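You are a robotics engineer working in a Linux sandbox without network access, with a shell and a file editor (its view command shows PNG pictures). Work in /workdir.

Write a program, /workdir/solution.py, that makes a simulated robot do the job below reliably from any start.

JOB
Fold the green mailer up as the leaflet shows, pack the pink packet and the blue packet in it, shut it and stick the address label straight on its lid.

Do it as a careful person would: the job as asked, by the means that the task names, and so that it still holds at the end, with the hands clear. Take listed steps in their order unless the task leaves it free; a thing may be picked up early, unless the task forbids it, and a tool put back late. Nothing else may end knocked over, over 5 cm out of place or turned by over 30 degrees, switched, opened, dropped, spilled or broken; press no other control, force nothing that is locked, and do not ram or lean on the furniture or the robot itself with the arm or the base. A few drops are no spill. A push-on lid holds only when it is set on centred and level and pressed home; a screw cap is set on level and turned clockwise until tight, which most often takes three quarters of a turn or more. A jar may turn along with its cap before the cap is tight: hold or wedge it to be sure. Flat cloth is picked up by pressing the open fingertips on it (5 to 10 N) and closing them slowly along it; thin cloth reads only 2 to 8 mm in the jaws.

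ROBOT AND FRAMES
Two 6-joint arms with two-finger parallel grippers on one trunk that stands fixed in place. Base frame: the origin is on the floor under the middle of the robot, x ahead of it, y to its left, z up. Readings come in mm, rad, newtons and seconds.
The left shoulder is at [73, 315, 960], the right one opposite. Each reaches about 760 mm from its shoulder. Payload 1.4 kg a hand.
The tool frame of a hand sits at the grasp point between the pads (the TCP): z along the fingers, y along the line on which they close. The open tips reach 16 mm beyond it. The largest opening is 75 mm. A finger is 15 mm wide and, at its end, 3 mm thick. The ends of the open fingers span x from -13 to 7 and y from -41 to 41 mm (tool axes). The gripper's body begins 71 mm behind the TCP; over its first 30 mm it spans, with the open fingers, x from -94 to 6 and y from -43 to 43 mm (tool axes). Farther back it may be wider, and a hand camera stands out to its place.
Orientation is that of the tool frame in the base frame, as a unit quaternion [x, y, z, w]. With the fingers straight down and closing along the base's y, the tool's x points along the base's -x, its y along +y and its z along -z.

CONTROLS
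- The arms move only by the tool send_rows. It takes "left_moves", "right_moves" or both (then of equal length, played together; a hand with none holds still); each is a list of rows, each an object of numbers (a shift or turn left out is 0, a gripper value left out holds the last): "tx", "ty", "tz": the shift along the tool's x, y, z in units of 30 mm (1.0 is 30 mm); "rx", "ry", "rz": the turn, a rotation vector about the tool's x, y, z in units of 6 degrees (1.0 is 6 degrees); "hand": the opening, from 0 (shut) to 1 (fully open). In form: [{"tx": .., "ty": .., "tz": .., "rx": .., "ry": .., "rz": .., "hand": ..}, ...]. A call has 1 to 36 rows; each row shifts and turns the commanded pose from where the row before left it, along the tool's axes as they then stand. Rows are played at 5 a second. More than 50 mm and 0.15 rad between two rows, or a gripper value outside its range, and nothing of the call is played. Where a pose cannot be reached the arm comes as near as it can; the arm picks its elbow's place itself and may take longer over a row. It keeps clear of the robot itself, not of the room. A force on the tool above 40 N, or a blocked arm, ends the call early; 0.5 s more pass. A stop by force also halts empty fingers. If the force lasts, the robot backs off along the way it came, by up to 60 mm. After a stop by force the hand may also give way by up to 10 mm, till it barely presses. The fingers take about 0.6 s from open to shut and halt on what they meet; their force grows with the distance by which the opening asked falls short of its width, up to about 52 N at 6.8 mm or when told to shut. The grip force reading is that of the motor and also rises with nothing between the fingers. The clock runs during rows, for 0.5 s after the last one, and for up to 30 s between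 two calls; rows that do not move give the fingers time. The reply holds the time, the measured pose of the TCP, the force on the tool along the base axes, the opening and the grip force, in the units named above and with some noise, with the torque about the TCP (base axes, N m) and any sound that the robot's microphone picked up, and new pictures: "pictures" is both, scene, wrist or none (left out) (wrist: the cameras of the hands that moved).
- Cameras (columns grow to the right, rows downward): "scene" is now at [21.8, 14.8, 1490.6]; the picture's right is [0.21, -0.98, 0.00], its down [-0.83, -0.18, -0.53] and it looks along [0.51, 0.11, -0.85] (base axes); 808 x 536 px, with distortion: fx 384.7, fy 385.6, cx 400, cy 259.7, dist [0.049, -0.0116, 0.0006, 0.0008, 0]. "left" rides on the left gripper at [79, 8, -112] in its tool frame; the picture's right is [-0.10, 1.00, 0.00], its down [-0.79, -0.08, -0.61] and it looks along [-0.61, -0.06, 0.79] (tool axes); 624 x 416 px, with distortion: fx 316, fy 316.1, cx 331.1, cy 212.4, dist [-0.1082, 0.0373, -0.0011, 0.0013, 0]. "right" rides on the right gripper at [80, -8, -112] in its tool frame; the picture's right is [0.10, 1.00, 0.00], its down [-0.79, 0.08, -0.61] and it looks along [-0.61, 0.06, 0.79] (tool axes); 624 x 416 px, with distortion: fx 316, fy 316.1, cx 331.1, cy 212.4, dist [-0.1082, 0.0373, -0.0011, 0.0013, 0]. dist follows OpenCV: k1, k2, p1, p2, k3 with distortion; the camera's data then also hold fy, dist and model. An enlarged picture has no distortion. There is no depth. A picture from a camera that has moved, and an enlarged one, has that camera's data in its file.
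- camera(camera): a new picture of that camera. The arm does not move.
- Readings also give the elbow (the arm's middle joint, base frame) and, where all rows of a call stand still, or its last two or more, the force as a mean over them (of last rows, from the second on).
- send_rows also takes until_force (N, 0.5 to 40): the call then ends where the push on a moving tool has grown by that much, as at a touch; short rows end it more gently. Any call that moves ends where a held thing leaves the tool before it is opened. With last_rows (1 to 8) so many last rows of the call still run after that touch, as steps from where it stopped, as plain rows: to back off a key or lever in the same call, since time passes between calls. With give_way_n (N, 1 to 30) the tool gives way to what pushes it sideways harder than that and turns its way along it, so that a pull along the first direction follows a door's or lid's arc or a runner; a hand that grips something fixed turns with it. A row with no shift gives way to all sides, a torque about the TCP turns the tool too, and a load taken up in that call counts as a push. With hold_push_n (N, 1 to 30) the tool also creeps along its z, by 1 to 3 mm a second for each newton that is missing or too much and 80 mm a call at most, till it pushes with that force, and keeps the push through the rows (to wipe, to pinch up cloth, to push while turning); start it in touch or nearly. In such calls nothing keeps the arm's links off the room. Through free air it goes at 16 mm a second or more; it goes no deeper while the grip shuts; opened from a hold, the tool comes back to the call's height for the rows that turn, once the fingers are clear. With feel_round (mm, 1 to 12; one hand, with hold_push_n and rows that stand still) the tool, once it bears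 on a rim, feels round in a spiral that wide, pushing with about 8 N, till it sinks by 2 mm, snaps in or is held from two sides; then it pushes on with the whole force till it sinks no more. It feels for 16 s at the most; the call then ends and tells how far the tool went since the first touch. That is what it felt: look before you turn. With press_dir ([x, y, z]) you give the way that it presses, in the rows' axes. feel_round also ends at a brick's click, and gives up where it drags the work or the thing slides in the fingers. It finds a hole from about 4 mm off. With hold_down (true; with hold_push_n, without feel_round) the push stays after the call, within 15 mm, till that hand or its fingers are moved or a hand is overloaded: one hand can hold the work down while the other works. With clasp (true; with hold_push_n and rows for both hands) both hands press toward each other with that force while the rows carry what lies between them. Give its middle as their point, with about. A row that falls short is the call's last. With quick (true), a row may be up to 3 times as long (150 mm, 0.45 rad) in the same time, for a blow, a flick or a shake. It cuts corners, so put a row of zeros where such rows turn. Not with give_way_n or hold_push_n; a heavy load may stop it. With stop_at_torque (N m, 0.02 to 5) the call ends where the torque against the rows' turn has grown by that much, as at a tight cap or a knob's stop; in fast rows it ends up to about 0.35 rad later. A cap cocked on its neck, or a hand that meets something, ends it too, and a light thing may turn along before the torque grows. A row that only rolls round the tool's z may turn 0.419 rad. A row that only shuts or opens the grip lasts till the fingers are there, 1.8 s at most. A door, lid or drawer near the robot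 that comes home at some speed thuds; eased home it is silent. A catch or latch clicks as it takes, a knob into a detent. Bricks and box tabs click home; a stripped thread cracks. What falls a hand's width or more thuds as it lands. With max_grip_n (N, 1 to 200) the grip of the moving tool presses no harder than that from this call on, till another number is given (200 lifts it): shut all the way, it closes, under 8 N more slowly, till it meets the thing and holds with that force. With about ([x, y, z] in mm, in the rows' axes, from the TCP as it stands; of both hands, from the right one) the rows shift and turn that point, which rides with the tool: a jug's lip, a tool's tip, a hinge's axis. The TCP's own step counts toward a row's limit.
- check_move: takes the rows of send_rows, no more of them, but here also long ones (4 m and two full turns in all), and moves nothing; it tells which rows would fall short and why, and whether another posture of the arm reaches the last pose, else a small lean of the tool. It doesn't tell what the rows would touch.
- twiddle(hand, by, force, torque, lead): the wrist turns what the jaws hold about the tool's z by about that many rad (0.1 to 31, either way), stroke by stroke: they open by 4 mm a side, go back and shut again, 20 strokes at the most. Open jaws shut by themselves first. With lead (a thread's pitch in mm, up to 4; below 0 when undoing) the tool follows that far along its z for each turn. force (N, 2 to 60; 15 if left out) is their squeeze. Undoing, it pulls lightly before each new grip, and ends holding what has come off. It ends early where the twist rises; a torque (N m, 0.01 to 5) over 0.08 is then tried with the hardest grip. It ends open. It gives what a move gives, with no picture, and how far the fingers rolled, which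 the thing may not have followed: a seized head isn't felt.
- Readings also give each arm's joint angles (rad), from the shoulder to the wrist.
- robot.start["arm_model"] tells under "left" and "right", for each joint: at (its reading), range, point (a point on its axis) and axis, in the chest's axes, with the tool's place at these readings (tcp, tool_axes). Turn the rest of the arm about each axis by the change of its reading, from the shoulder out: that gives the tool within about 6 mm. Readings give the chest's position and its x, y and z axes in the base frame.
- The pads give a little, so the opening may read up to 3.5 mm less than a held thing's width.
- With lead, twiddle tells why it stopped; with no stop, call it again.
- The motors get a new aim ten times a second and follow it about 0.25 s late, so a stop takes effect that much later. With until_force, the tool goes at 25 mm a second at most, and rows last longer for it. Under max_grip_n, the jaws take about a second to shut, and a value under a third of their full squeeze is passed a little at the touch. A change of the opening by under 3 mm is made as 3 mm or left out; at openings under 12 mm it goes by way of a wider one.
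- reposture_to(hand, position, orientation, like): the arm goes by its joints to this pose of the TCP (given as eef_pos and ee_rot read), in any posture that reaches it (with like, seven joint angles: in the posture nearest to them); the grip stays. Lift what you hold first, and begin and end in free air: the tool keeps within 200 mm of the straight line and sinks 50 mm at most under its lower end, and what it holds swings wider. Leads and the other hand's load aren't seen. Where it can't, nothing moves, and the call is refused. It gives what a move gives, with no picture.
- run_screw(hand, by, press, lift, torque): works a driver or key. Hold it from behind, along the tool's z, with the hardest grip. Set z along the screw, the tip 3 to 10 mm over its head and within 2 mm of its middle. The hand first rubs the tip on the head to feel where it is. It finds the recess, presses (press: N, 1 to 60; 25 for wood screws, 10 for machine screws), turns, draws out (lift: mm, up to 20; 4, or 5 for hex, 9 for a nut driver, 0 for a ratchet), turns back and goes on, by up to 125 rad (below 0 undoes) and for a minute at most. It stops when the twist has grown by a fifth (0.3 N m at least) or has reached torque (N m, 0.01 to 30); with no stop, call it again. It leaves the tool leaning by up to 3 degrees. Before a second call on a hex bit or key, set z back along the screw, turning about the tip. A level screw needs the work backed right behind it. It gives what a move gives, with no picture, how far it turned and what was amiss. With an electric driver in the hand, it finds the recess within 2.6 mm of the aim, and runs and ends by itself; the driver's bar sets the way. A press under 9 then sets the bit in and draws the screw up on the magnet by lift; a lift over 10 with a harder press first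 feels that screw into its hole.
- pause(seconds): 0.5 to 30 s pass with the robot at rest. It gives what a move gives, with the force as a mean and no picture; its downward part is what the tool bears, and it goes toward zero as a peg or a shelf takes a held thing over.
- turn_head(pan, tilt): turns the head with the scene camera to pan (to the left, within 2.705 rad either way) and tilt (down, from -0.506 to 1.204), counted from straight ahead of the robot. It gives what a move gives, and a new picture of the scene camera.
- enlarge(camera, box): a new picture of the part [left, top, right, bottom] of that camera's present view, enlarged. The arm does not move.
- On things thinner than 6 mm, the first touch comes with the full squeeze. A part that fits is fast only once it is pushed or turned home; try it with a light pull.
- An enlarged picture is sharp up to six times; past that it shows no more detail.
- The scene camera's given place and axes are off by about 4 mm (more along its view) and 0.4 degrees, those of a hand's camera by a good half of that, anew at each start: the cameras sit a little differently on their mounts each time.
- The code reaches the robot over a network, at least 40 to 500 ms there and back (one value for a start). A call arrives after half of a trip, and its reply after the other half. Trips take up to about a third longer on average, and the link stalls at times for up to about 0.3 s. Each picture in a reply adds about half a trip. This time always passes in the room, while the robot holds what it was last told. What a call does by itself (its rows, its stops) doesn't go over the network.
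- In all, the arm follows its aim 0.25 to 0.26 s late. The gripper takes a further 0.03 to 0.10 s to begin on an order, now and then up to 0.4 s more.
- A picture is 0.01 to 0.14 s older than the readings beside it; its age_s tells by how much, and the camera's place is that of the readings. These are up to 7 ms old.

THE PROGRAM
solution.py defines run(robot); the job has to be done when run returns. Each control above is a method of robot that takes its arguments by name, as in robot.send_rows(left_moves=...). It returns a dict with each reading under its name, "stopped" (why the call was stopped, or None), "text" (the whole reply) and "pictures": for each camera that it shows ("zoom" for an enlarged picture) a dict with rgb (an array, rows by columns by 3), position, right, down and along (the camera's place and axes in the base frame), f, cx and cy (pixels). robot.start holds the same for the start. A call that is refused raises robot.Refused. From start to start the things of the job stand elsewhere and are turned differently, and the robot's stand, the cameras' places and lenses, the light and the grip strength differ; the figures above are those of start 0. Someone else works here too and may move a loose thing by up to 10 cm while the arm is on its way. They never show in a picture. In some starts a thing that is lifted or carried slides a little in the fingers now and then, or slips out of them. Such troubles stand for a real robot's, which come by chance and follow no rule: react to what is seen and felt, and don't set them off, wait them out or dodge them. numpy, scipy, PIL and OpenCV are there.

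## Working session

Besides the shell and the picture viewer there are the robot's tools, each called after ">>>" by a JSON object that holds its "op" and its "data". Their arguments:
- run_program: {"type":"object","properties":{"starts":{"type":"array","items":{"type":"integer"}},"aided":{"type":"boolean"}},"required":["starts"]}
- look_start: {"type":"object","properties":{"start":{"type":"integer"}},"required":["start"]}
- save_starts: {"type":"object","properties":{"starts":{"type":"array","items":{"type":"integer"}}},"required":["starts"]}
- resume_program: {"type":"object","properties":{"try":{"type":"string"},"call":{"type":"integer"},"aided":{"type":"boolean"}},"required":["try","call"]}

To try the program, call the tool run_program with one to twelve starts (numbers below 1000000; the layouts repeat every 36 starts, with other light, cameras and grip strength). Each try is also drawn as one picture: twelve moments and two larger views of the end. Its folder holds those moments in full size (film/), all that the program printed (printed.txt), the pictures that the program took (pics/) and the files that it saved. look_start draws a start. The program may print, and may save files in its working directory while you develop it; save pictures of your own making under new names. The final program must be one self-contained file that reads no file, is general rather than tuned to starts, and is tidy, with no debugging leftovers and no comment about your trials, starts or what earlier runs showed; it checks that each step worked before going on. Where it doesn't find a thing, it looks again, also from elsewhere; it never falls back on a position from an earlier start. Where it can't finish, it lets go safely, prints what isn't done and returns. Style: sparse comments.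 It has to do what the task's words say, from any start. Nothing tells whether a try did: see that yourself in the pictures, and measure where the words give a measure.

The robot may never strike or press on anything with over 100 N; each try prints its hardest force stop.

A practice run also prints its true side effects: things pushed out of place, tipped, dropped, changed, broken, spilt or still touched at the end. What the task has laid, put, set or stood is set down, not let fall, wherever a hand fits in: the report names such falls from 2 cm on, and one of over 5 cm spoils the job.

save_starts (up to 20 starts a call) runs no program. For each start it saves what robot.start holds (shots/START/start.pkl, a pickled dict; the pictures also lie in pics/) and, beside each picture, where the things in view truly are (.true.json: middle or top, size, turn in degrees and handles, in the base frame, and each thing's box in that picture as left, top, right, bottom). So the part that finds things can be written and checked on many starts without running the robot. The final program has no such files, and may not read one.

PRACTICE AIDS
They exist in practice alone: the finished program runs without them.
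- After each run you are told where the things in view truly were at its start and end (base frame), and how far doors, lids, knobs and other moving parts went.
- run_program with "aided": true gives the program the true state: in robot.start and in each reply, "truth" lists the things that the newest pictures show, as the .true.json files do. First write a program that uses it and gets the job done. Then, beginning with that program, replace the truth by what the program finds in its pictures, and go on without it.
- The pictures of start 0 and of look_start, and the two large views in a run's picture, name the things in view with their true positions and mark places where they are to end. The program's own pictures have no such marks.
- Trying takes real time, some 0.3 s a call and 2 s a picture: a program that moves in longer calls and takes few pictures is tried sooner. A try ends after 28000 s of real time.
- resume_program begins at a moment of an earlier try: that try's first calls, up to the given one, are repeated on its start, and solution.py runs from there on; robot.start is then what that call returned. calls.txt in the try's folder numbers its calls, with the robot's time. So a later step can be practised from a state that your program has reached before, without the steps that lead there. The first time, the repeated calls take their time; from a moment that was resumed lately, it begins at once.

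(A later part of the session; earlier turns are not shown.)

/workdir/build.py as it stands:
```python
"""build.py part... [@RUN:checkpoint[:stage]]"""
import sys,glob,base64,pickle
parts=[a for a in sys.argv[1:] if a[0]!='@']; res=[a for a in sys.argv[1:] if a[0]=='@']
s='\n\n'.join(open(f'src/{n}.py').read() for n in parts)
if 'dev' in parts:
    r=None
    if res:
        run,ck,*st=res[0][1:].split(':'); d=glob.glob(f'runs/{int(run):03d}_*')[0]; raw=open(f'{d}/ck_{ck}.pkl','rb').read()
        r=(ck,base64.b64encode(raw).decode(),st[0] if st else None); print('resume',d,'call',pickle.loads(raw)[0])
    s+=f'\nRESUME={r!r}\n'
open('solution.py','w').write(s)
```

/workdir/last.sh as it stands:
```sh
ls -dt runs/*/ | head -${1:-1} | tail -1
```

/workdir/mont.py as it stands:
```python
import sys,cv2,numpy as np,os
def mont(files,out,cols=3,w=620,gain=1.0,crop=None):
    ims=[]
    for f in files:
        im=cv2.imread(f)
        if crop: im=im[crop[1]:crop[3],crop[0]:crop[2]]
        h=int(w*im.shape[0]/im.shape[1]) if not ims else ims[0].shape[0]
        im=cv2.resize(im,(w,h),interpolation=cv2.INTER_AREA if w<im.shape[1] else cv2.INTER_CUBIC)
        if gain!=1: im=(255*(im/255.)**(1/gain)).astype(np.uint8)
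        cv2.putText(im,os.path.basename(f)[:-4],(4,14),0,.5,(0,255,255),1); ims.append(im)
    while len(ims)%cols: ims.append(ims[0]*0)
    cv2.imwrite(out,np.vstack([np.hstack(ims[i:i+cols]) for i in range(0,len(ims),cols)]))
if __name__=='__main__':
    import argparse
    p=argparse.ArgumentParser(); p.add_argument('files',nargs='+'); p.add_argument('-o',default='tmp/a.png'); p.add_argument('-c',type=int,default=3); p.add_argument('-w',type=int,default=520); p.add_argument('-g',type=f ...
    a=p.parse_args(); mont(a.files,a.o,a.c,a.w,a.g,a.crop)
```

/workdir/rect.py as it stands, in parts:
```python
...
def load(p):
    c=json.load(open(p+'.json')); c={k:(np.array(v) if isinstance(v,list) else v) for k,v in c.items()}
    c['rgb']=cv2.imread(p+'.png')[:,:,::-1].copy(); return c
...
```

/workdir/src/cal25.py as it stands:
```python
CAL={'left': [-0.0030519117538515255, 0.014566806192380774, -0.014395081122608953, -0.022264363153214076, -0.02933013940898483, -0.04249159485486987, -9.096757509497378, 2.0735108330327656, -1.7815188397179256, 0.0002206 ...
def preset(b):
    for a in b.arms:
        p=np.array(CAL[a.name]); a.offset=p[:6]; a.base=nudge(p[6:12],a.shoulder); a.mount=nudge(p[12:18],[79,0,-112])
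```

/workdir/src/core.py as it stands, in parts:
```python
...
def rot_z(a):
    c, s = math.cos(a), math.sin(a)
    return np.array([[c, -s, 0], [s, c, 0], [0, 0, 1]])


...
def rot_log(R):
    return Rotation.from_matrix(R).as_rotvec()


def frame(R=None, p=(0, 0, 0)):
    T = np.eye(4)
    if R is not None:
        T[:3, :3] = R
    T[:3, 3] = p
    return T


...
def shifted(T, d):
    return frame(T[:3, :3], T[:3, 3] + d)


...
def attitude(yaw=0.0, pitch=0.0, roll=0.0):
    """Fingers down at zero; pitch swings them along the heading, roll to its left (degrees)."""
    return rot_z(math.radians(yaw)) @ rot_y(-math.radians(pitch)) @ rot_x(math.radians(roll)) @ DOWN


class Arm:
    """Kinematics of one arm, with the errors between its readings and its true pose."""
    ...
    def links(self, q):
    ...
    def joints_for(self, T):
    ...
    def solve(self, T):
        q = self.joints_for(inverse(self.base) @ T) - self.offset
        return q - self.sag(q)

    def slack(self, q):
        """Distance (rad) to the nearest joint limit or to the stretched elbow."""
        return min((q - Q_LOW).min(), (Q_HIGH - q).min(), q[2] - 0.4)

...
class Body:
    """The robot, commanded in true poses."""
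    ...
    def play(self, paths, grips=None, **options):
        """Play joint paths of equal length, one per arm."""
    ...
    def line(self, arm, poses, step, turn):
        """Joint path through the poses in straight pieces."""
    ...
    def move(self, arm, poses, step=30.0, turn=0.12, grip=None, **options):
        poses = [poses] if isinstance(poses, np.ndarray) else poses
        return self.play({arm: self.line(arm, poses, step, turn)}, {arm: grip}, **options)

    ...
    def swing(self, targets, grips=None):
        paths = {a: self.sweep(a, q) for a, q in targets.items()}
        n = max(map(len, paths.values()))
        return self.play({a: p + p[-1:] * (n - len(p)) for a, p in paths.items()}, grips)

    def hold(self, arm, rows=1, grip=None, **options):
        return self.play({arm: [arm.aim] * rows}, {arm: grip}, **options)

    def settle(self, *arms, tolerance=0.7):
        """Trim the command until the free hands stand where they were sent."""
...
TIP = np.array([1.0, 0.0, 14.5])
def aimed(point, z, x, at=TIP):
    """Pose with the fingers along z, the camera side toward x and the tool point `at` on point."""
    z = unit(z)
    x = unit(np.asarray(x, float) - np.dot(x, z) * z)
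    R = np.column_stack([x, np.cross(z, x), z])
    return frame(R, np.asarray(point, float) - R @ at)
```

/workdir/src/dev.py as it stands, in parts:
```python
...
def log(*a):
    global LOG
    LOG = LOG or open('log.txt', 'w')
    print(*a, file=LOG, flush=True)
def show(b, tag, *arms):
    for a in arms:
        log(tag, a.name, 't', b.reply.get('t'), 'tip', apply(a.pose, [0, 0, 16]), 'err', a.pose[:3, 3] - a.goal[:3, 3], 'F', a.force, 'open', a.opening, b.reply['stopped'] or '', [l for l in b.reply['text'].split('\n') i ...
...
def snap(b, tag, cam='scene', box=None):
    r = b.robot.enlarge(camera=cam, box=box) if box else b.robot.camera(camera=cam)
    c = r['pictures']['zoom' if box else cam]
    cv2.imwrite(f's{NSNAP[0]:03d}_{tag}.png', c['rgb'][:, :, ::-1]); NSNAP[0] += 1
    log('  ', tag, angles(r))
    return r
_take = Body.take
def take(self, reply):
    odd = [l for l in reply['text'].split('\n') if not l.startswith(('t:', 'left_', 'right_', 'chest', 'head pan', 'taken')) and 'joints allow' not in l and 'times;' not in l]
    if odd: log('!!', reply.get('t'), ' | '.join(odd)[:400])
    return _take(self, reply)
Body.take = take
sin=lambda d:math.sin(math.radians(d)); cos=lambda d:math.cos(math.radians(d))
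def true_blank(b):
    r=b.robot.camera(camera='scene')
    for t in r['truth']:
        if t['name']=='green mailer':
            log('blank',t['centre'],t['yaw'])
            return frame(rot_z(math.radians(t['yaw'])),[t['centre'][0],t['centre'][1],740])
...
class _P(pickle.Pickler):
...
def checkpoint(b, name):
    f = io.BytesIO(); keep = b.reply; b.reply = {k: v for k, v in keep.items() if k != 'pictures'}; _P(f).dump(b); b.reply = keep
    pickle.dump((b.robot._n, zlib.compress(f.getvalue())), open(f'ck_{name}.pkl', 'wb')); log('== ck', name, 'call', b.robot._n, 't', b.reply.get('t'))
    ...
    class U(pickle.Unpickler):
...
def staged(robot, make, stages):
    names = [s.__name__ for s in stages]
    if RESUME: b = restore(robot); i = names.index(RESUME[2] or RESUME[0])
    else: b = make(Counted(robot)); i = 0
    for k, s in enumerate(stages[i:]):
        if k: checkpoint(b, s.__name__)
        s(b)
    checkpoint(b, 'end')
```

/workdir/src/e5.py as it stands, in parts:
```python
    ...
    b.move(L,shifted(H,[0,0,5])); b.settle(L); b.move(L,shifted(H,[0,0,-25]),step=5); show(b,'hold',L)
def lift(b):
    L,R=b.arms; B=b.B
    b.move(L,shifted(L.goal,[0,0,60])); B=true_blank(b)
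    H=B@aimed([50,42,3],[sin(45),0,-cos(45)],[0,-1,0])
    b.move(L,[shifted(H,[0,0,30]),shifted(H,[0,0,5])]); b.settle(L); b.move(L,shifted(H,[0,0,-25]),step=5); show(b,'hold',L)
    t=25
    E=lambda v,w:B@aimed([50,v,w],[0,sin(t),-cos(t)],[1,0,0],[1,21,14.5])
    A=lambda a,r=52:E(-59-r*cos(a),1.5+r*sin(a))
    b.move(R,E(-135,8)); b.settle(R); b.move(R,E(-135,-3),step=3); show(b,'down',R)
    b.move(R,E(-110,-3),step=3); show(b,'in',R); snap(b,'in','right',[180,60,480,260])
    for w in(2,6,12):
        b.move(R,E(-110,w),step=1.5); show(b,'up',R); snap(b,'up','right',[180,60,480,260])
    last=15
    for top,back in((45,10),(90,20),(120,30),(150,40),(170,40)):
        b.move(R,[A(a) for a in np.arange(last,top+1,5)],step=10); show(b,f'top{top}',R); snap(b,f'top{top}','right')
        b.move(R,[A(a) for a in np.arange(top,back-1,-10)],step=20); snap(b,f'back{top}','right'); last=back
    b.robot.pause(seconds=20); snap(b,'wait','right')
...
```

View /workdir/tmp/a.png

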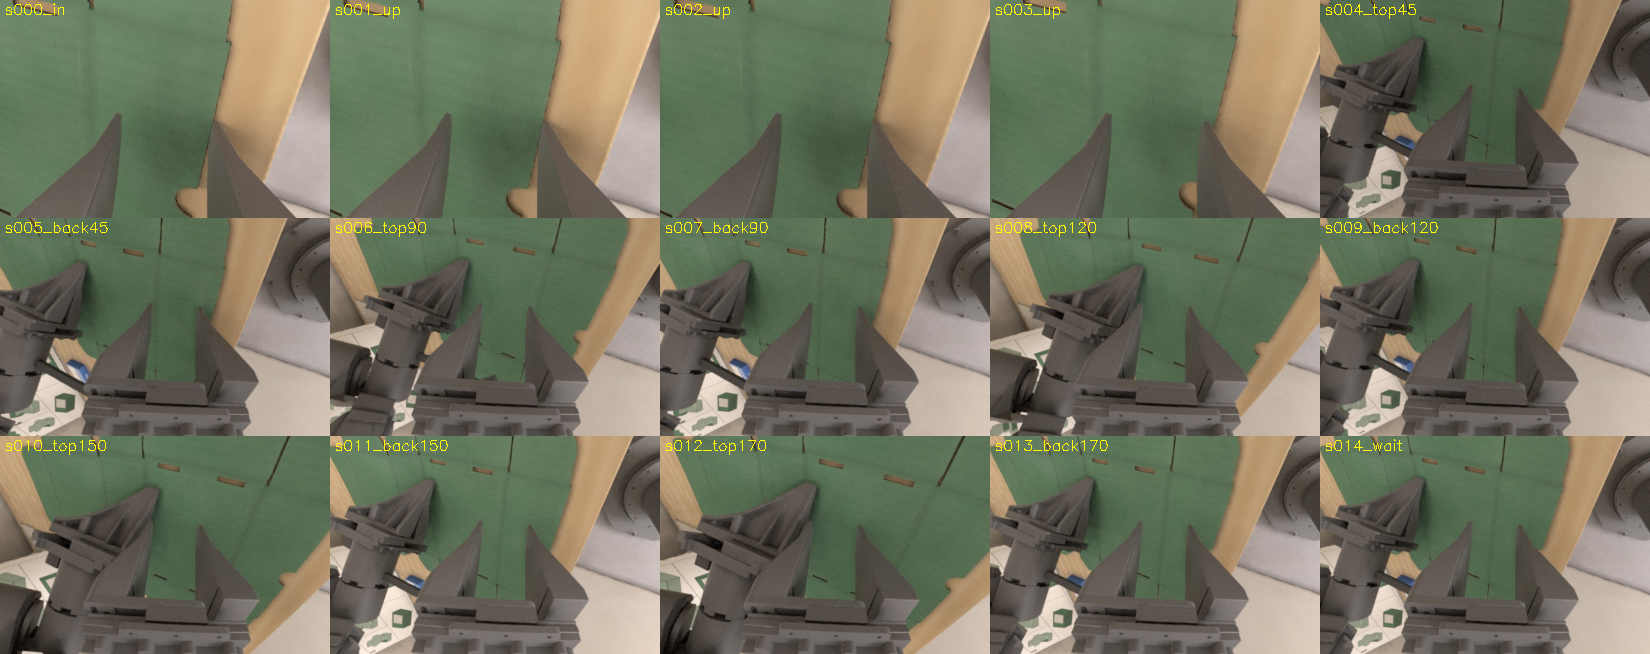

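```bash
cd /workdir && python3 - <<'EOF'
s=open('src/dev.py').read()
s=s.replace("""    return _take(self, reply)
""","""    _take(self, reply)
    for a in self.arms:
        if a.sent is not None and a.name+'_ft_torque' in reply: REC.append((a.name, reply['t'], a.joints_for(a.sent), a.q, a.force, np.array(reply[a.name+'_ft_torque'])))
    return reply
REC=[]
""")
s=s.replace("""    checkpoint(b, 'end')""","""    checkpoint(b, 'end'); pickle.dump(REC, open('rec.pkl', 'wb'))""")
open('src/dev.py','w').write(s)
s=open('src/e5.py').read()
s=s[:s.index('def lift')]+'''def lift(b):
    L,R=b.arms; B=b.B
    b.move(L,shifted(L.goal,[0,0,60])); B=true_blank(b)
    H=B@aimed([45,45,3],[sin(25),0,-cos(25)],[0,-1,0])
    b.move(R,shifted(R.goal,[0,-80,0]))
    b.move(L,[shifted(H,[0,0,30]),shifted(H,[0,0,5])]); b.settle(L)
    for d in(10,20,30,40): b.move(L,shifted(H,[0,0,-d]),step=5); show(b,'hold',L)
    t=20
    E=lambda v,w:B@aimed([50,v,w],[0,sin(t),-cos(t)],[1,0,0],[1,21,14.5])
    b.move(R,E(-135,8)); b.settle(R); b.move(R,E(-135,-3),step=3); show(b,'down',R)
    for v in(-115,-105,-95):
        b.move(R,E(v,-3),step=3); show(b,'in',R)
    for w in(2,6,12,18,24):
        b.move(R,E(-95,w),step=1.5); show(b,'up',R); snap(b,'up','right',[180,60,480,260])
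def run(robot): staged(robot,make,[drag,lift])
'''
open('src/e5.py','w').write(s)
EOF
python3 build.py core dev cal25 e5 @17:lift
```

```text
resume runs/017_start25 call 11
```

>>> {"op": "resume_program", "data": {"try": "runs/017_start25", "call": 11, "aided": true}}

```text
start 25: the program crashed; ended at 22 s after 3 calls; force stops 0; side effects: none; picture: runs/019_start25/film.png
truly, at the start (base frame, mm): green mailer middle [390.0, -9.0, 742.0], turned -90.0 degrees; pink packet middle [367.0, 291.0, 749.0], turned -114.0 degrees; green mailer inside top [394.0, -9.0, 743.0], turned -90.0 degrees; blue packet middle [596.0, 221.0, 749.0], turned 99.0 degrees; address label middle [543.0, -362.0, 815.0], turned -86.0 degrees; green mailer right front ear middle [301.0, -120.0, 742.0], turned to -0.0 degrees (shut 90.0, open 0.0); green mailer right outer wall middle [390.0, -129.0, 742.0], turned to 0.0 degrees (shut 90.0, open 0.0); green mailer right wall top middle [390.0, -163.0, 742.0], turned to -0.0 degrees (shut 90.0, open 0.0); green mailer right inner wall middle [390.0, -198.0, 742.0], turned to -0.0 degrees (shut 90.0, open 0.0); green mailer front wall middle [300.0, -9.0, 742.0], turned to -0.0 degrees (shut 90.0, open 0.0); green mailer left front ear middle [301.0, 102.0, 742.0], turned to 0.0 degrees (shut 90.0, open 0.0); green mailer right back ear middle [479.0, -120.0, 742.0], turned to -0.0 degrees (shut 90.0, open 0.0); green mailer left wall top middle [390.0, 146.0, 742.0], turned to -0.0 degrees (shut 90.0, open 0.0); green mailer left outer wall middle [390.0, 111.0, 742.0], turned to 0.0 degrees (shut 90.0, open 0.0); green mailer left inner wall middle [390.0, 181.0, 742.0], turned to -0.0 degrees (shut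 90.0, open 0.0); green mailer back wall middle [481.0, -8.0, 742.0], turned to -0.1 degrees (shut 90.0, open 0.0)
truly, at the end (base frame, mm): green mailer middle [444.0, -14.0, 741.0], turned -90.0 degrees; pink packet middle [367.0, 291.0, 749.0], turned -114.0 degrees; green mailer inside top [448.0, -14.0, 743.0], turned -90.0 degrees; blue packet middle [596.0, 221.0, 749.0], turned 99.0 degrees; address label middle [543.0, -362.0, 815.0], turned -86.0 degrees; green mailer left outer wall middle [445.0, 106.0, 742.0], turned to 0.0 degrees (shut 90.0, open 0.0); green mailer left back ear middle [534.0, 97.0, 742.0], turned to 0.0 degrees (shut 90.0, open 0.0); green mailer right front ear middle [355.0, -125.0, 742.0], turned to 0.0 degrees (shut 90.0, open 0.0); green mailer left wall top middle [445.0, 141.0, 742.0], turned to -0.0 degrees (shut 90.0, open 0.0); green mailer back wall middle [535.0, -14.0, 742.0], turned to 0.0 degrees (shut 90.0, open 0.0); green mailer left inner wall middle [445.0, 175.0, 742.0], turned to 0.0 degrees (shut 90.0, open 0.0); green mailer left front ear middle [355.0, 98.0, 742.0], turned to 0.0 degrees (shut 90.0, open 0.0); green mailer right outer wall middle [444.0, -134.0, 742.0], turned to 0.0 degrees (shut 90.0, open 0.0); green mailer right wall top middle [444.0, -169.0, 742.0], turned to -0.0 degrees (shut 90.0, open 0.0); green mailer front wall middle [354.0, -14.0, 742.0], turned to 0.1 degrees (shut 90.0, open 0.0); green mailer right inner wall middle [444.0, -203.0, 742.0], turned to 0.0 degrees (shut 90.0, open 0.0)
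truly, parts that move: green mailer right front ear turns from 90 (shut) to 0 (open) degrees: -0 at the start, -0 to -0 on the way, 0 at the end; green mailer right outer wall turns from 90 (shut) to 0 (open) degrees: 0 at the start, 0 to 0 on the way, 0 at the end; green mailer right wall top turns from 90 (shut) to 0 (open) degrees: -0 at the start, -0 to -0 on the way, -0 at the end; green mailer right inner wall turns from 90 (shut) to 0 (open) degrees: -0 at the start, -0 to -0 on the way, 0 at the end; green mailer front wall turns from 90 (shut) to 0 (open) degrees: -0 at the start, -0 to 0.1 on the way, 0.1 at the end; green mailer left front ear turns from 90 (shut) to 0 (open) degrees: 0 at the start, 0 to 0 on the way, 0 at the end; green mailer right back ear turns from 90 (shut) to 0 (open) degrees: -0 at the start, -0 to -0 on the way, -0 at the end; green mailer left wall top turns from 90 (shut) to 0 (open) degrees: -0 at the start, -0 to -0 on the way, -0 at the end
Traceback (most recent call last):
  File "solution.py", line 385, in run
    def run(robot): staged(robot,make,[drag,lift])
                    ~~~~~~^^^^^^^^^^^^^^^^^^^^^^^^
  File "solution.py", line 343, in staged
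    s(b)
    ~^^^
  File "solution.py", line 376, in lift
    b.move(L,[shifted(H,[0,0,30]),shifted(H,[0,0,5])]); b.settle(L)
    ~~~~~~^^^^^^^^^^^^^^^^^^^^^^^^^^^^^^^^^^^^^^^^^^^^
  File "solution.py", line 232, in move
    return self.play({arm: self.line(arm, poses, step, turn)}, {arm: grip}, **options)
                           ~~~~~~~~~^^^^^^^^^^^^^^^^^^^^^^^^
  File "solution.py", line 227, in line
    raise Failed(f"the {arm.name} arm does not reach")
<run_path>.Failed: the left arm does not reach
```

```bash
cd /workdir && d=$(sh last.sh); cat $d/log.txt | head -c 4000; python3 mont.py $d/s0*.png -c 5 -w 330
```

```text
blank [444.0, -14.0, 741.0] -90.0[ WARN:0@0.012] global loadsave.cpp:275 findDecoder imread_('runs/019_start25//s0*.png'): can't open/read file: check file path/integrity
Traceback (most recent call last):
  File "/workdir/mont.py", line 16, in <module>
    a=p.parse_args(); mont(a.files,a.o,a.c,a.w,a.g,a.crop)
                      ~~~~^^^^^^^^^^^^^^^^^^^^^^^^^^^^^^^^
  File "/workdir/mont.py", line 7, in mont
    h=int(w*im.shape[0]/im.shape[1]) if not ims else ims[0].shape[0]
            ^^^^^^^^
AttributeError: 'NoneType' object has no attribute 'shape'
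```

View /workdir/tmp/a.png

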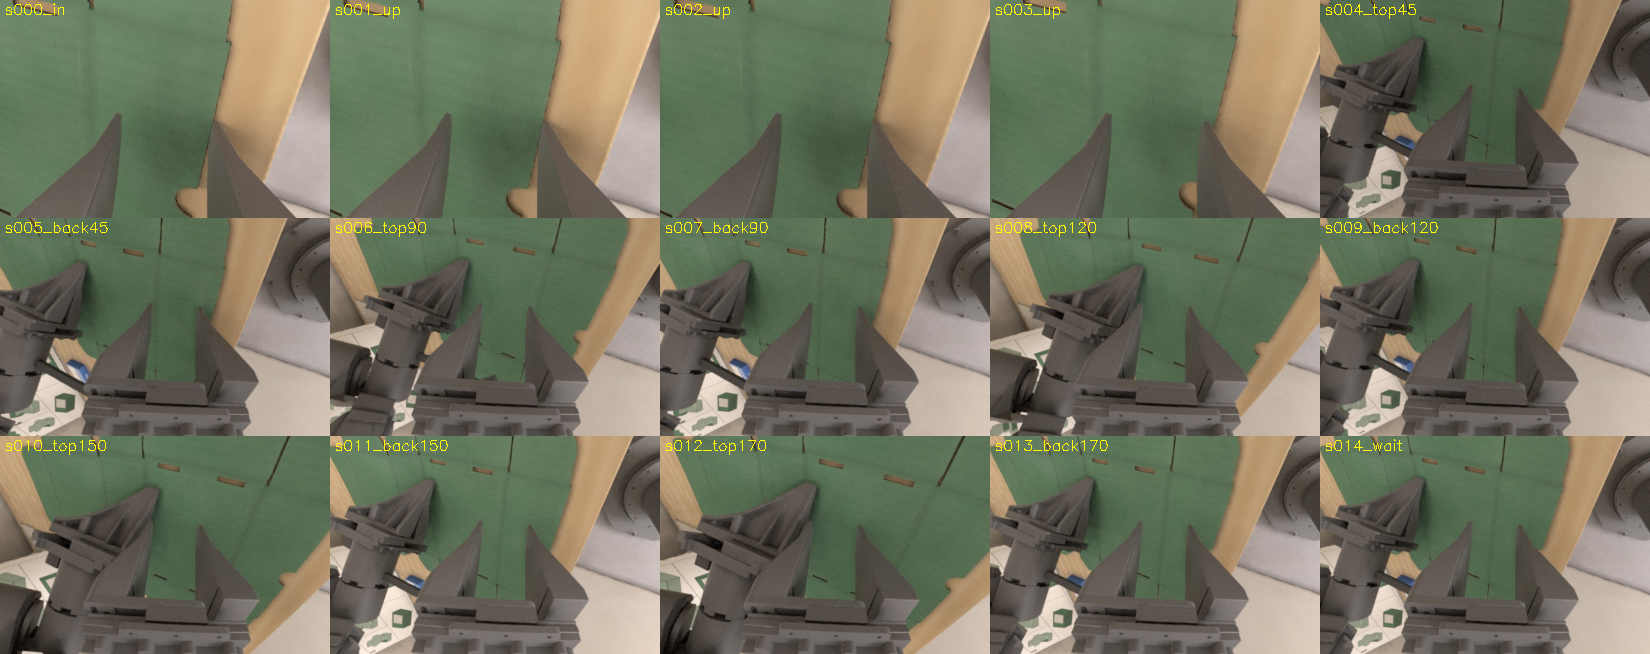

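```bash
cd /workdir && sed -i 's/H=B@aimed(\[45,45,3\],\[sin(25),0,-cos(25)\]/H=B@aimed([22,45,3],[sin(32),0,-cos(32)]/; s/aimed(\[50,v,w\]/aimed([22,v,w]/' src/e5.py && python3 build.py core dev cal25 e5 @17:lift && python3 - <<'EOF'
exec(open('/workdir/src/core.py').read()); exec(open('/workdir/src/cal25.py').read())
sin=lambda d:math.sin(math.radians(d)); cos=lambda d:math.cos(math.radians(d))
class B_: arms=(Arm('left'),Arm('right'))
preset(B_); L,R=B_.arms
B=frame(rot_z(-math.pi/2),[444,-14,740])
q=L.solve(B@aimed([22,45,-37],[sin(32),0,-cos(32)],[0,-1,0])); print(q,L.slack(q))
EOF
```

```text
resume runs/017_start25 call 11
[0.4727667  1.38880488 0.73732383 0.76555326 1.09600508 0.58336463] 0.33732383118387776
```

>>> {"op": "resume_program", "data": {"try": "runs/017_start25", "call": 11, "aided": true}}

```text
start 25: the program ran to its end; ended at 48 s after 27 calls; force stops 0; side effects: order box is still touched; order box front is still touched; picture: runs/020_start25/film.png
truly, at the start (base frame, mm): green mailer middle [390.0, -9.0, 742.0], turned -90.0 degrees; pink packet middle [367.0, 291.0, 749.0], turned -114.0 degrees; green mailer inside top [394.0, -9.0, 743.0], turned -90.0 degrees; blue packet middle [596.0, 221.0, 749.0], turned 99.0 degrees; address label middle [543.0, -362.0, 815.0], turned -86.0 degrees; green mailer right front ear middle [301.0, -120.0, 742.0], turned to -0.0 degrees (shut 90.0, open 0.0); green mailer right outer wall middle [390.0, -129.0, 742.0], turned to 0.0 degrees (shut 90.0, open 0.0); green mailer right wall top middle [390.0, -163.0, 742.0], turned to -0.0 degrees (shut 90.0, open 0.0); green mailer right inner wall middle [390.0, -198.0, 742.0], turned to -0.0 degrees (shut 90.0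, open 0.0); green mailer front wall middle [300.0, -9.0, 742.0], turned to -0.0 degrees (shut 90.0, open 0.0); green mailer left front ear middle [301.0, 102.0, 742.0], turned to 0.0 degrees (shut 90.0, open 0.0); green mailer right back ear middle [479.0, -120.0, 742.0], turned to -0.0 degrees (shut 90.0, open 0.0); green mailer left wall top middle [390.0, 146.0, 742.0], turned to -0.0 degrees (shut 90.0, open 0.0); green mailer left outer wall middle [390.0, 111.0, 742.0], turned to 0.0 degrees (shut 90.0, open 0.0); green mailer left inner wall middle [390.0, 181.0, 742.0], turned to -0.0 degrees (shut 90.0, open 0.0); green mailer back wall middle [481.0, -8.0, 742.0], turned to -0.1 degrees (shut 90.0, open 0.0)
truly, at the end (base frame, mm): green mailer middle [458.0, -24.0, 741.0], turned -90.0 degrees; pink packet middle [367.0, 291.0, 749.0], turned -114.0 degrees; green mailer inside top [462.0, -24.0, 743.0], turned -90.0 degrees; blue packet middle [596.0, 221.0, 749.0], turned 99.0 degrees; address label middle [543.0, -362.0, 815.0], turned -86.0 degrees; green mailer front wall middle [368.0, -24.0, 742.0], turned to 0.0 degrees (shut 90.0, open 0.0); green mailer back wall middle [549.0, -25.0, 742.0], turned to 0.0 degrees (shut 90.0, open 0.0); green mailer right front ear middle [368.0, -135.0, 742.0], turned to 0.0 degrees (shut 90.0, open 0.0); green mailer right back ear middle [547.0, -136.0, 742.0], turned to 0.0 degrees (shut 90.0, open 0.0); green mailer right outer wall middle [457.0, -144.0, 742.0], turned to 0.0 degrees (shut 90.0, open 0.0); green mailer left front ear middle [369.0, 87.0, 742.0], turned to 0.0 degrees (shut 90.0, open 0.0); green mailer lid middle [637.0, -25.0, 741.0], turned to -0.0 degrees (shut 90.0, open 0.0);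 green mailer left back ear middle [548.0, 86.0, 742.0], turned to 0.0 degrees (shut 90.0, open 0.0); green mailer left outer wall middle [459.0, 96.0, 742.0], turned to 0.0 degrees (shut 90.0, open 0.0); green mailer right wall top middle [457.0, -179.0, 742.0], turned to -0.0 degrees (shut 90.0, open 0.0); green mailer right lid wing middle [638.0, -126.0, 742.0], turned to 0.0 degrees (shut 90.0, open 0.0)
truly, parts that move: green mailer right front ear turns from 90 (shut) to 0 (open) degrees: -0 at the start, -0 to -0 on the way, 0 at the end; green mailer right outer wall turns from 90 (shut) to 0 (open) degrees: 0 at the start, 0 to 0 on the way, 0 at the end; green mailer right wall top turns from 90 (shut) to 0 (open) degrees: -0 at the start, -0 to -0 on the way, -0 at the end; green mailer right inner wall turns from 90 (shut) to 0 (open) degrees: -0 at the start, -0 to -0 on the way, 0 at the end; green mailer front wall turns from 90 (shut) to 0 (open) degrees: -0 at the start, -0 to 0.1 on the way, 0 at the end; green mailer left front ear turns from 90 (shut) to 0 (open) degrees: 0 at the start, 0 to 0 on the way, 0 at the end; green mailer right back ear turns from 90 (shut) to 0 (open) degrees: -0 at the start, -0 to -0 on the way, 0 at the end; green mailer left wall top turns from 90 (shut) to 0 (open) degrees: -0 at the start, -0 to -0 on the way, -0 at the end
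```

```bash
cd /workdir && d=$(sh last.sh); cat $d/log.txt | head -c 4000; python3 mont.py $d/s0*.png -c 5 -w 330
```

```text
blank [444.0, -14.0, 741.0] -90.0
hold left t 27.2 tip [492.4 -36.8 742.2] err [ 2.4  0.2 10.3] F [-6.   2.7  2.7] open 0.0  
hold left t 28.3 tip [492.9 -38.7 741. ] err [ 2.9 -1.6 19. ] F [-4.1  2.1  4.4] open 0.0  
hold left t 29.3 tip [495.3 -41.9 741.3] err [ 5.3 -4.4 29.2] F [-3.5  3.9  6.7] open 0.0  
hold left t 30.4 tip [497.5 -45.2 740.3] err [ 7.5 -7.5 38. ] F [-3.9  2.8  7.8] open 0.0  
down right t 34.3 tip [331.1 -32.6 746.9] err [1.7 2.4 4. ] F [-0.1  0.4  3.5] open 40.0  
in right t 36.4 tip [342.5 -34.3 746.6] err [-6.5  0.7  3.9] F [-3.1 -1.3  3.8] open 40.0  
in right t 37.8 tip [348.7 -34.7 745.6] err [-10.1   0.4   3. ] F [-3.  -1.8  4. ] open 40.0  
in right t 39.3 tip [354.6 -35.4 745.3] err [-13.9  -0.3   2.8] F [-4.4 -0.6  4. ] open 40.3  
up right t 40.7 tip [356.1 -35.9 746.4] err [-12.4  -0.8  -1.1] F [-1.8  0.1  0.6] open 40.3  
   up [458.0, -24.0, 741.0] -90.0 tilt 0
up right t 42.2 tip [356.4 -35.5 747.2] err [-12.2  -0.4  -4.4] F [-2.2  1.1  0. ] open 40.3  
   up [458.0, -24.0, 741.0] -90.0 tilt 0
up right t 44.0 tip [356.4 -35.5 747.2] err [-12.2  -0.4 -10.4] F [-2.5 -0.8  0. ] open 40.3  
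   up [458.0, -24.0, 741.0] -90.0 tilt 0
up right t 45.9 tip [356.4 -35.5 747.2] err [-12.2  -0.4 -16.4] F [-2.3  0.2  0. ] open 40.3  
   up [458.0, -24.0, 741.0] -90.0 tilt 0
up right t 47.5 tip [356.4 -35.5 747.2] err [-12.2  -0.4 -22.4] F [-2.4  0.   0.5] open 40.3  
   up [458.0, -24.0, 741.0] -90.0 tilt 0
== ck end call 38 t 47.5
```

```bash
cd /workdir && cat > stiff.py <<'EOF'
exec(open('src/core.py').read())
import pickle,sys
np.set_printoptions(precision=2,suppress=True,linewidth=170)
R=pickle.load(open(sys.argv[1]+'/rec.pkl','rb'))
def jac(a,q):
    T=a.links(q)[0]; J=np.zeros((6,6))
    for i in range(6):
        d=np.zeros(6); d[i]=1e-5; U=a.links(q+d)[0]
        J[:3,i]=(U[:3,3]-T[:3,3])/1e-5/1000; J[3:,i]=rot_log(U[:3,:3]@T[:3,:3].T)/1e-5
    return J
last={}
for n,t,qs,q,F,M in R:
    a=Arm(n); tau=jac(a,q).T@np.r_[F,M]
    if n in last and np.allclose(last[n],qs): continue
    last[n]=qs
    print(n,t,np.degrees(q-qs),tau,np.degrees(q))
EOF
python3 stiff.py $(sh last.sh)
```

```text
left 20.4 [-0.13  0.29  0.97 -0.47 -0.39  0.1 ] [-0.87 -0.08 -0.75 -0.66  0.29 -0.04] [16.79 56.61 71.62 42.11 57.52 22.4 ]
right 20.4 [-0.3   0.6  -0.4   0.66 -0.57  0.07] [ 0.01 -0.36 -0.99 -0.58  0.02 -0.05] [ 54.72  22.   118.09  24.29 103.08 -39.59]
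right 21.9 [ 0.14  0.54 -0.47  0.41  0.31  0.37] [ 0.22 -0.36 -1.03 -0.58 -0.06 -0.03] [ 45.32  10.31 134.59  16.79 101.3  -48.87]
left 23.5 [ 0.02 -0.64 -0.3   0.66 -0.18 -0.27] [ 0.23 -0.18  0.22  0.4  -0.16 -0.04] [27.1  74.03 42.28 49.62 63.03 32.89]
left 24.3 [-0.05 -0.3  -0.93  1.09  0.03 -0.48] [ 0.16  0.41  0.46  0.33 -0.04 -0.06] [26.99 74.43 42.23 49.22 63.03 33.12]
left 25.2 [ 0.02 -0.11 -0.81  0.65  0.25 -0.31] [-0.06  0.13  0.08  0.03  0.04 -0.01] [27.1  74.31 42.97 48.3  63.03 33.52]
left 26.0 [ 0.07 -0.03 -0.65  0.3   0.46 -0.18] [-0.08 -0.17 -0.4  -0.39  0.04  0.02] [27.1  74.2  43.09 48.3  63.03 33.52]
left 27.2 [-0.18 -1.26 -0.61  1.03 -0.46 -0.2 ] [ 0.81 -0.05  1.09  1.35 -0.43 -0.05] [26.87 74.6  43.32 47.21 62.11 33.52]
left 28.3 [-0.24 -1.94 -0.74  1.73 -1.26 -0.15] [ 0.46 -1.31  0.13  0.92 -0.56  0.02] [26.81 75.11 42.91 46.81 61.31 33.58]
left 29.3 [-0.37 -2.53 -0.93  2.22 -2.29  0.18] [-0.54 -2.47 -0.44  0.9  -0.59  0.04] [26.7  75.8  42.   46.29 60.28 33.92]
left 30.4 [-0.38 -2.99 -1.55  2.72 -3.1   0.23] [ 0.13 -3.14 -0.85  0.78 -0.82  0.03] [26.7  76.72 40.79 45.89 59.47 33.98]
right 32.0 [-0.23 -0.64  0.53 -0.18 -0.47 -0.24] [-0.5   0.23  1.04  0.7   0.2   0.02] [ 57.7   34.32 112.82  17.59 103.71 -36.33]
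right 32.9 [-0.29 -0.49  0.34 -0.03 -0.58 -0.07] [-0.22 -0.13  0.35  0.3   0.08  0.02] [ 57.7   34.61 112.47  17.7  103.71 -36.21]
right 34.3 [-0.04 -0.99 -0.55  0.76 -0.19 -0.1 ] [ 0.15 -1.25 -0.77 -0.09  0.09 -0.07] [ 57.98  35.81 112.47  15.99 104.11 -36.21]
right 36.4 [ 0.49 -1.5   0.54  1.46 -0.64  0.46] [ 0.5  -0.78  0.42  0.63 -0.05  0.1 ] [ 55.58  36.9  110.12  17.7  102.5  -38.9 ]
right 37.8 [ 0.76 -1.44  0.55  2.06 -0.92  0.75] [ 0.33 -0.77  0.55  0.74 -0.02  0.09] [ 54.6   37.82 108.58  18.68 101.99 -39.88]
right 39.3 [ 0.88 -1.53  0.53  2.95 -1.55  0.83] [ 1.01 -0.79  0.51  0.74 -0.26  0.19] [ 53.51  38.62 106.91  20.   101.13 -41.02]
right 40.7 [ 0.67  0.1   0.56  2.19 -1.54  0.85] [ 0.53  0.03  0.33  0.28 -0.25  0.08] [ 53.29  38.5  106.8   20.11 101.13 -41.02]
right 42.2 [ 0.68  0.56  0.69  1.49 -1.54  0.8 ] [ 0.96  0.11  0.2   0.12 -0.46  0.09] [ 53.29  38.39 106.8   20.11 101.13 -41.08]
right 44.0 [ 0.7   1.42  0.9   0.42 -1.54  0.82] [ 0.47  0.44  0.88  0.52 -0.27  0.13] [ 53.29  38.39 106.8   20.11 101.13 -41.08]
right 45.9 [ 0.71  2.26  1.15 -0.67 -1.54  0.84] [ 0.65  0.27  0.52  0.32 -0.34  0.16] [ 53.29  38.39 106.8   20.11 101.13 -41.08]
right 47.5 [ 0.73  3.08  1.43 -1.76 -1.53  0.85] [ 0.66  0.17  0.55  0.4  -0.32  0.12] [ 53.29  38.39 106.8   20.11 101.13 -41.08]
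```

```bash
cd /workdir && grep -rhoE "[^|]*(joints allow|times;)[^|]*" runs/*/log.txt runs/*/printed.txt 2>/dev/null | sed 's/[0-9.]\+/N/g' | sort | uniq -c | sort -rn | head; python3 - <<'EOF'
import pickle,zlib,re
n,b=pickle.load(open('/workdir/runs/020_start25/ck_end.pkl','rb')); b=zlib.decompress(b)
i=b.find(b't: 4'); print(b[i:i+1500].split(b'\x94')[0].decode(errors='ignore'))
EOF
```

```text
      8 N times; it has an f, cx and cy of its own (N, N, N)
      1 right joints allow a turn about the tool's z of: [N, -N]
t: 47.5
left_eef_pos: [508.1, -40.8, 754.2]
left_ee_rot: [-0.021, 0.953, -0.302, 0.004]
left_wrist_force: [-2.5, 2.6, 8.4]
left_ft_torque: [-0.06, 0.03, -0.01]
left_opening: 0.0
left_grip_force: 40.4
left_joint angles: [0.463, 1.342, 0.0, 0.707, 0.768, 1.04, 0.593]
left_elbow: [308.2, 176.0, 1020.0]
right_eef_pos: [347.1, -16.1, 767.2]
right_ee_rot: [0.716, -0.68, 0.082, -0.136]
right_wrist_force: [-2.4, 0.0, 0.5]
right_ft_torque: [-0.02, 0.11, -0.02]
right_opening: 40.3
right_grip_force: 0.9
right_joint angles: [0.93, 0.67, 0.0, 1.864, 0.351, 1.765, -0.717]
right_elbow: [170.0, -152.0, 1167.0]
right joints allow a turn about the tool's z of: [0.0, -1.222]
chest position: [-0.2, 0.0, 959.9]
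chest axes: [[1.0, 0.0, 0.0002], [0.0, 1.0, 0.0], [-0.0002, 0.0, 1.0]]
head pan, tilt: [-0.047, 1.028]
```

```bash
cd /workdir && cat > src/e6.py <<'EOF'
def make(robot):
    b=Body(robot); preset(b); return b
def press(b):
    L,R=b.arms
    for a,p,att in((R,[400,-260,740],(0,0,0)),(R,[400,-260,740],(0,30,0)),(R,[400,-260,740],(0,0,30)),(R,[330,-200,740],(70,0,-25)),(L,[470,330,740],(0,10,0)),(L,[470,330,740],(-30,20,25))):
        Rm=attitude(*att); H=frame(Rm,np.array(p)-Rm@TIP)
        b.swing({a:a.solve(shifted(H,[0,0,50]))},{a:0})
        b.move(a,shifted(H,[0,0,4])); b.settle(a); b.hold(a,3); REC.append(None); b.hold(a,3)
        for d in([0,0,-8],[0,0,-16],[0,0,-24],[0,0,-32],[0,0,-40],[15,0,-40],[-15,0,-40],[0,0,-40],[0,15,-40],[0,-15,-40],[0,0,-40],[0,0,-24],[0,0,-8],[0,0,4]):
            qs=b.line(a,[shifted(H,d)],6,.1); b.play({a:qs+qs[-1:]*3}); show(b,str(d),a)
        b.move(a,shifted(H,[0,0,50]))
    log(b.reply['text'])
def run(robot): staged(robot,make,[press])
EOF
python3 build.py core dev cal25 e6
```

```text
(no output)
```

>>> {"op": "run_program", "data": {"starts": [25]}}

```text
start 25: the program ran to its end; ended at 210 s after 132 calls; force stops 16, the hardest at 48 N; side effects: none; picture: runs/021_start25/film.png
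truly, at the start (base frame, mm): green mailer middle [390.0, -9.0, 742.0], turned -90.0 degrees; pink packet middle [367.0, 291.0, 749.0], turned -114.0 degrees; green mailer inside top [394.0, -9.0, 743.0], turned -90.0 degrees; blue packet middle [596.0, 221.0, 749.0], turned 99.0 degrees; address label middle [543.0, -362.0, 815.0], turned -86.0 degrees; green mailer right front ear middle [301.0, -120.0, 742.0], turned to -0.0 degrees (shut 90.0, open 0.0); green mailer right outer wall middle [390.0, -129.0, 742.0], turned to 0.0 degrees (shut 90.0, open 0.0); green mailer right wall top middle [390.0, -163.0, 742.0], turned to -0.0 degrees (shut 90.0, open 0.0); green mailer right inner wall middle [390.0, -198.0, 742.0], turned to -0.0 degrees (shut 90.0, open 0.0); green mailer front wall middle [300.0, -9.0, 742.0], turned to -0.0 degrees (shut 90.0, open 0.0); green mailer left front ear middle [301.0, 102.0, 742.0], turned to 0.0 degrees (shut 90.0, open 0.0); green mailer right back ear middle [479.0, -120.0, 742.0], turned to -0.0 degrees (shut 90.0, open 0.0); green mailer left wall top middle [390.0, 146.0, 742.0], turned to -0.0 degrees (shut 90.0, open 0.0); green mailer left outer wall middle [390.0, 111.0, 742.0], turned to 0.0 degrees (shut 90.0, open 0.0); green mailer left inner wall middle [390.0, 181.0, 742.0], turned to -0.0 degrees (shut 90.0, open 0.0); green mailer back wall middle [481.0, -8.0, 742.0], turned to -0.1 degrees (shut 90.0, open 0.0)
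truly, at the end (base frame, mm): green mailer middle [416.0, -17.0, 742.0], turned -93.0 degrees; pink packet middle [367.0, 291.0, 749.0], turned -114.0 degrees; green mailer inside top [420.0, -17.0, 743.0], turned -93.0 degrees; blue packet middle [596.0, 221.0, 749.0], turned 99.0 degrees; address label middle [543.0, -362.0, 815.0], turned -86.0 degrees; green mailer right inner wall middle [407.0, -206.0, 742.0], turned to 0.0 degrees (shut 90.0, open 0.0); green mailer right front ear middle [322.0, -124.0, 742.0], turned to 0.0 degrees (shut 90.0, open 0.0); green mailer right wall top middle [409.0, -171.0, 742.0], turned to -0.0 degrees (shut 90.0, open 0.0); green mailer right outer wall middle [410.0, -137.0, 742.0], turned to -0.0 degrees (shut 90.0, open 0.0); green mailer left inner wall middle [424.0, 172.0, 742.0], turned to -0.0 degrees (shut 90.0, open 0.0); green mailer right back ear middle [500.0, -132.0, 742.0], turned to 0.0 degrees (shut 90.0, open 0.0); green mailer left wall top middle [423.0, 138.0, 742.0], turned to -0.0 degrees (shut 90.0, open 0.0); green mailer front wall middle [326.0, -13.0, 742.0], turned to 0.0 degrees (shut 90.0, open 0.0); green mailer left outer wall middle [421.0, 103.0, 742.0], turned to 0.0 degrees (shut 90.0, open 0.0); green mailer left back ear middle [510.0, 90.0, 742.0], turned to 0.0 degrees (shut 90.0, open 0.0); green mailer back wall middle [506.0, -21.0, 742.0], turned to -0.1 degrees (shut 90.0, open 0.0)
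truly, parts that move: green mailer right front ear turns from 90 (shut) to 0 (open) degrees: -0 at the start, -0 to -0 on the way, 0 at the end; green mailer right outer wall turns from 90 (shut) to 0 (open) degrees: 0 at the start, 0 to 0 on the way, -0 at the end; green mailer right wall top turns from 90 (shut) to 0 (open) degrees: -0 at the start, -0.4 to -0 on the way, -0 at the end; green mailer right inner wall turns from 90 (shut) to 0 (open) degrees: -0 at the start, -0 to 0.4 on the way, 0 at the end; green mailer front wall turns from 90 (shut) to 0 (open) degrees: -0 at the start, -0 to -0 on the way, 0 at the end; green mailer left front ear turns from 90 (shut) to 0 (open) degrees: 0 at the start, 0 to 0 on the way, 0 at the end; green mailer right back ear turns from 90 (shut) to 0 (open) degrees: -0 at the start, -0 to -0 on the way, 0 at the end; green mailer left wall top turns from 90 (shut) to 0 (open) degrees: -0 at the start, -0 to -0 on the way, -0 at the end
```

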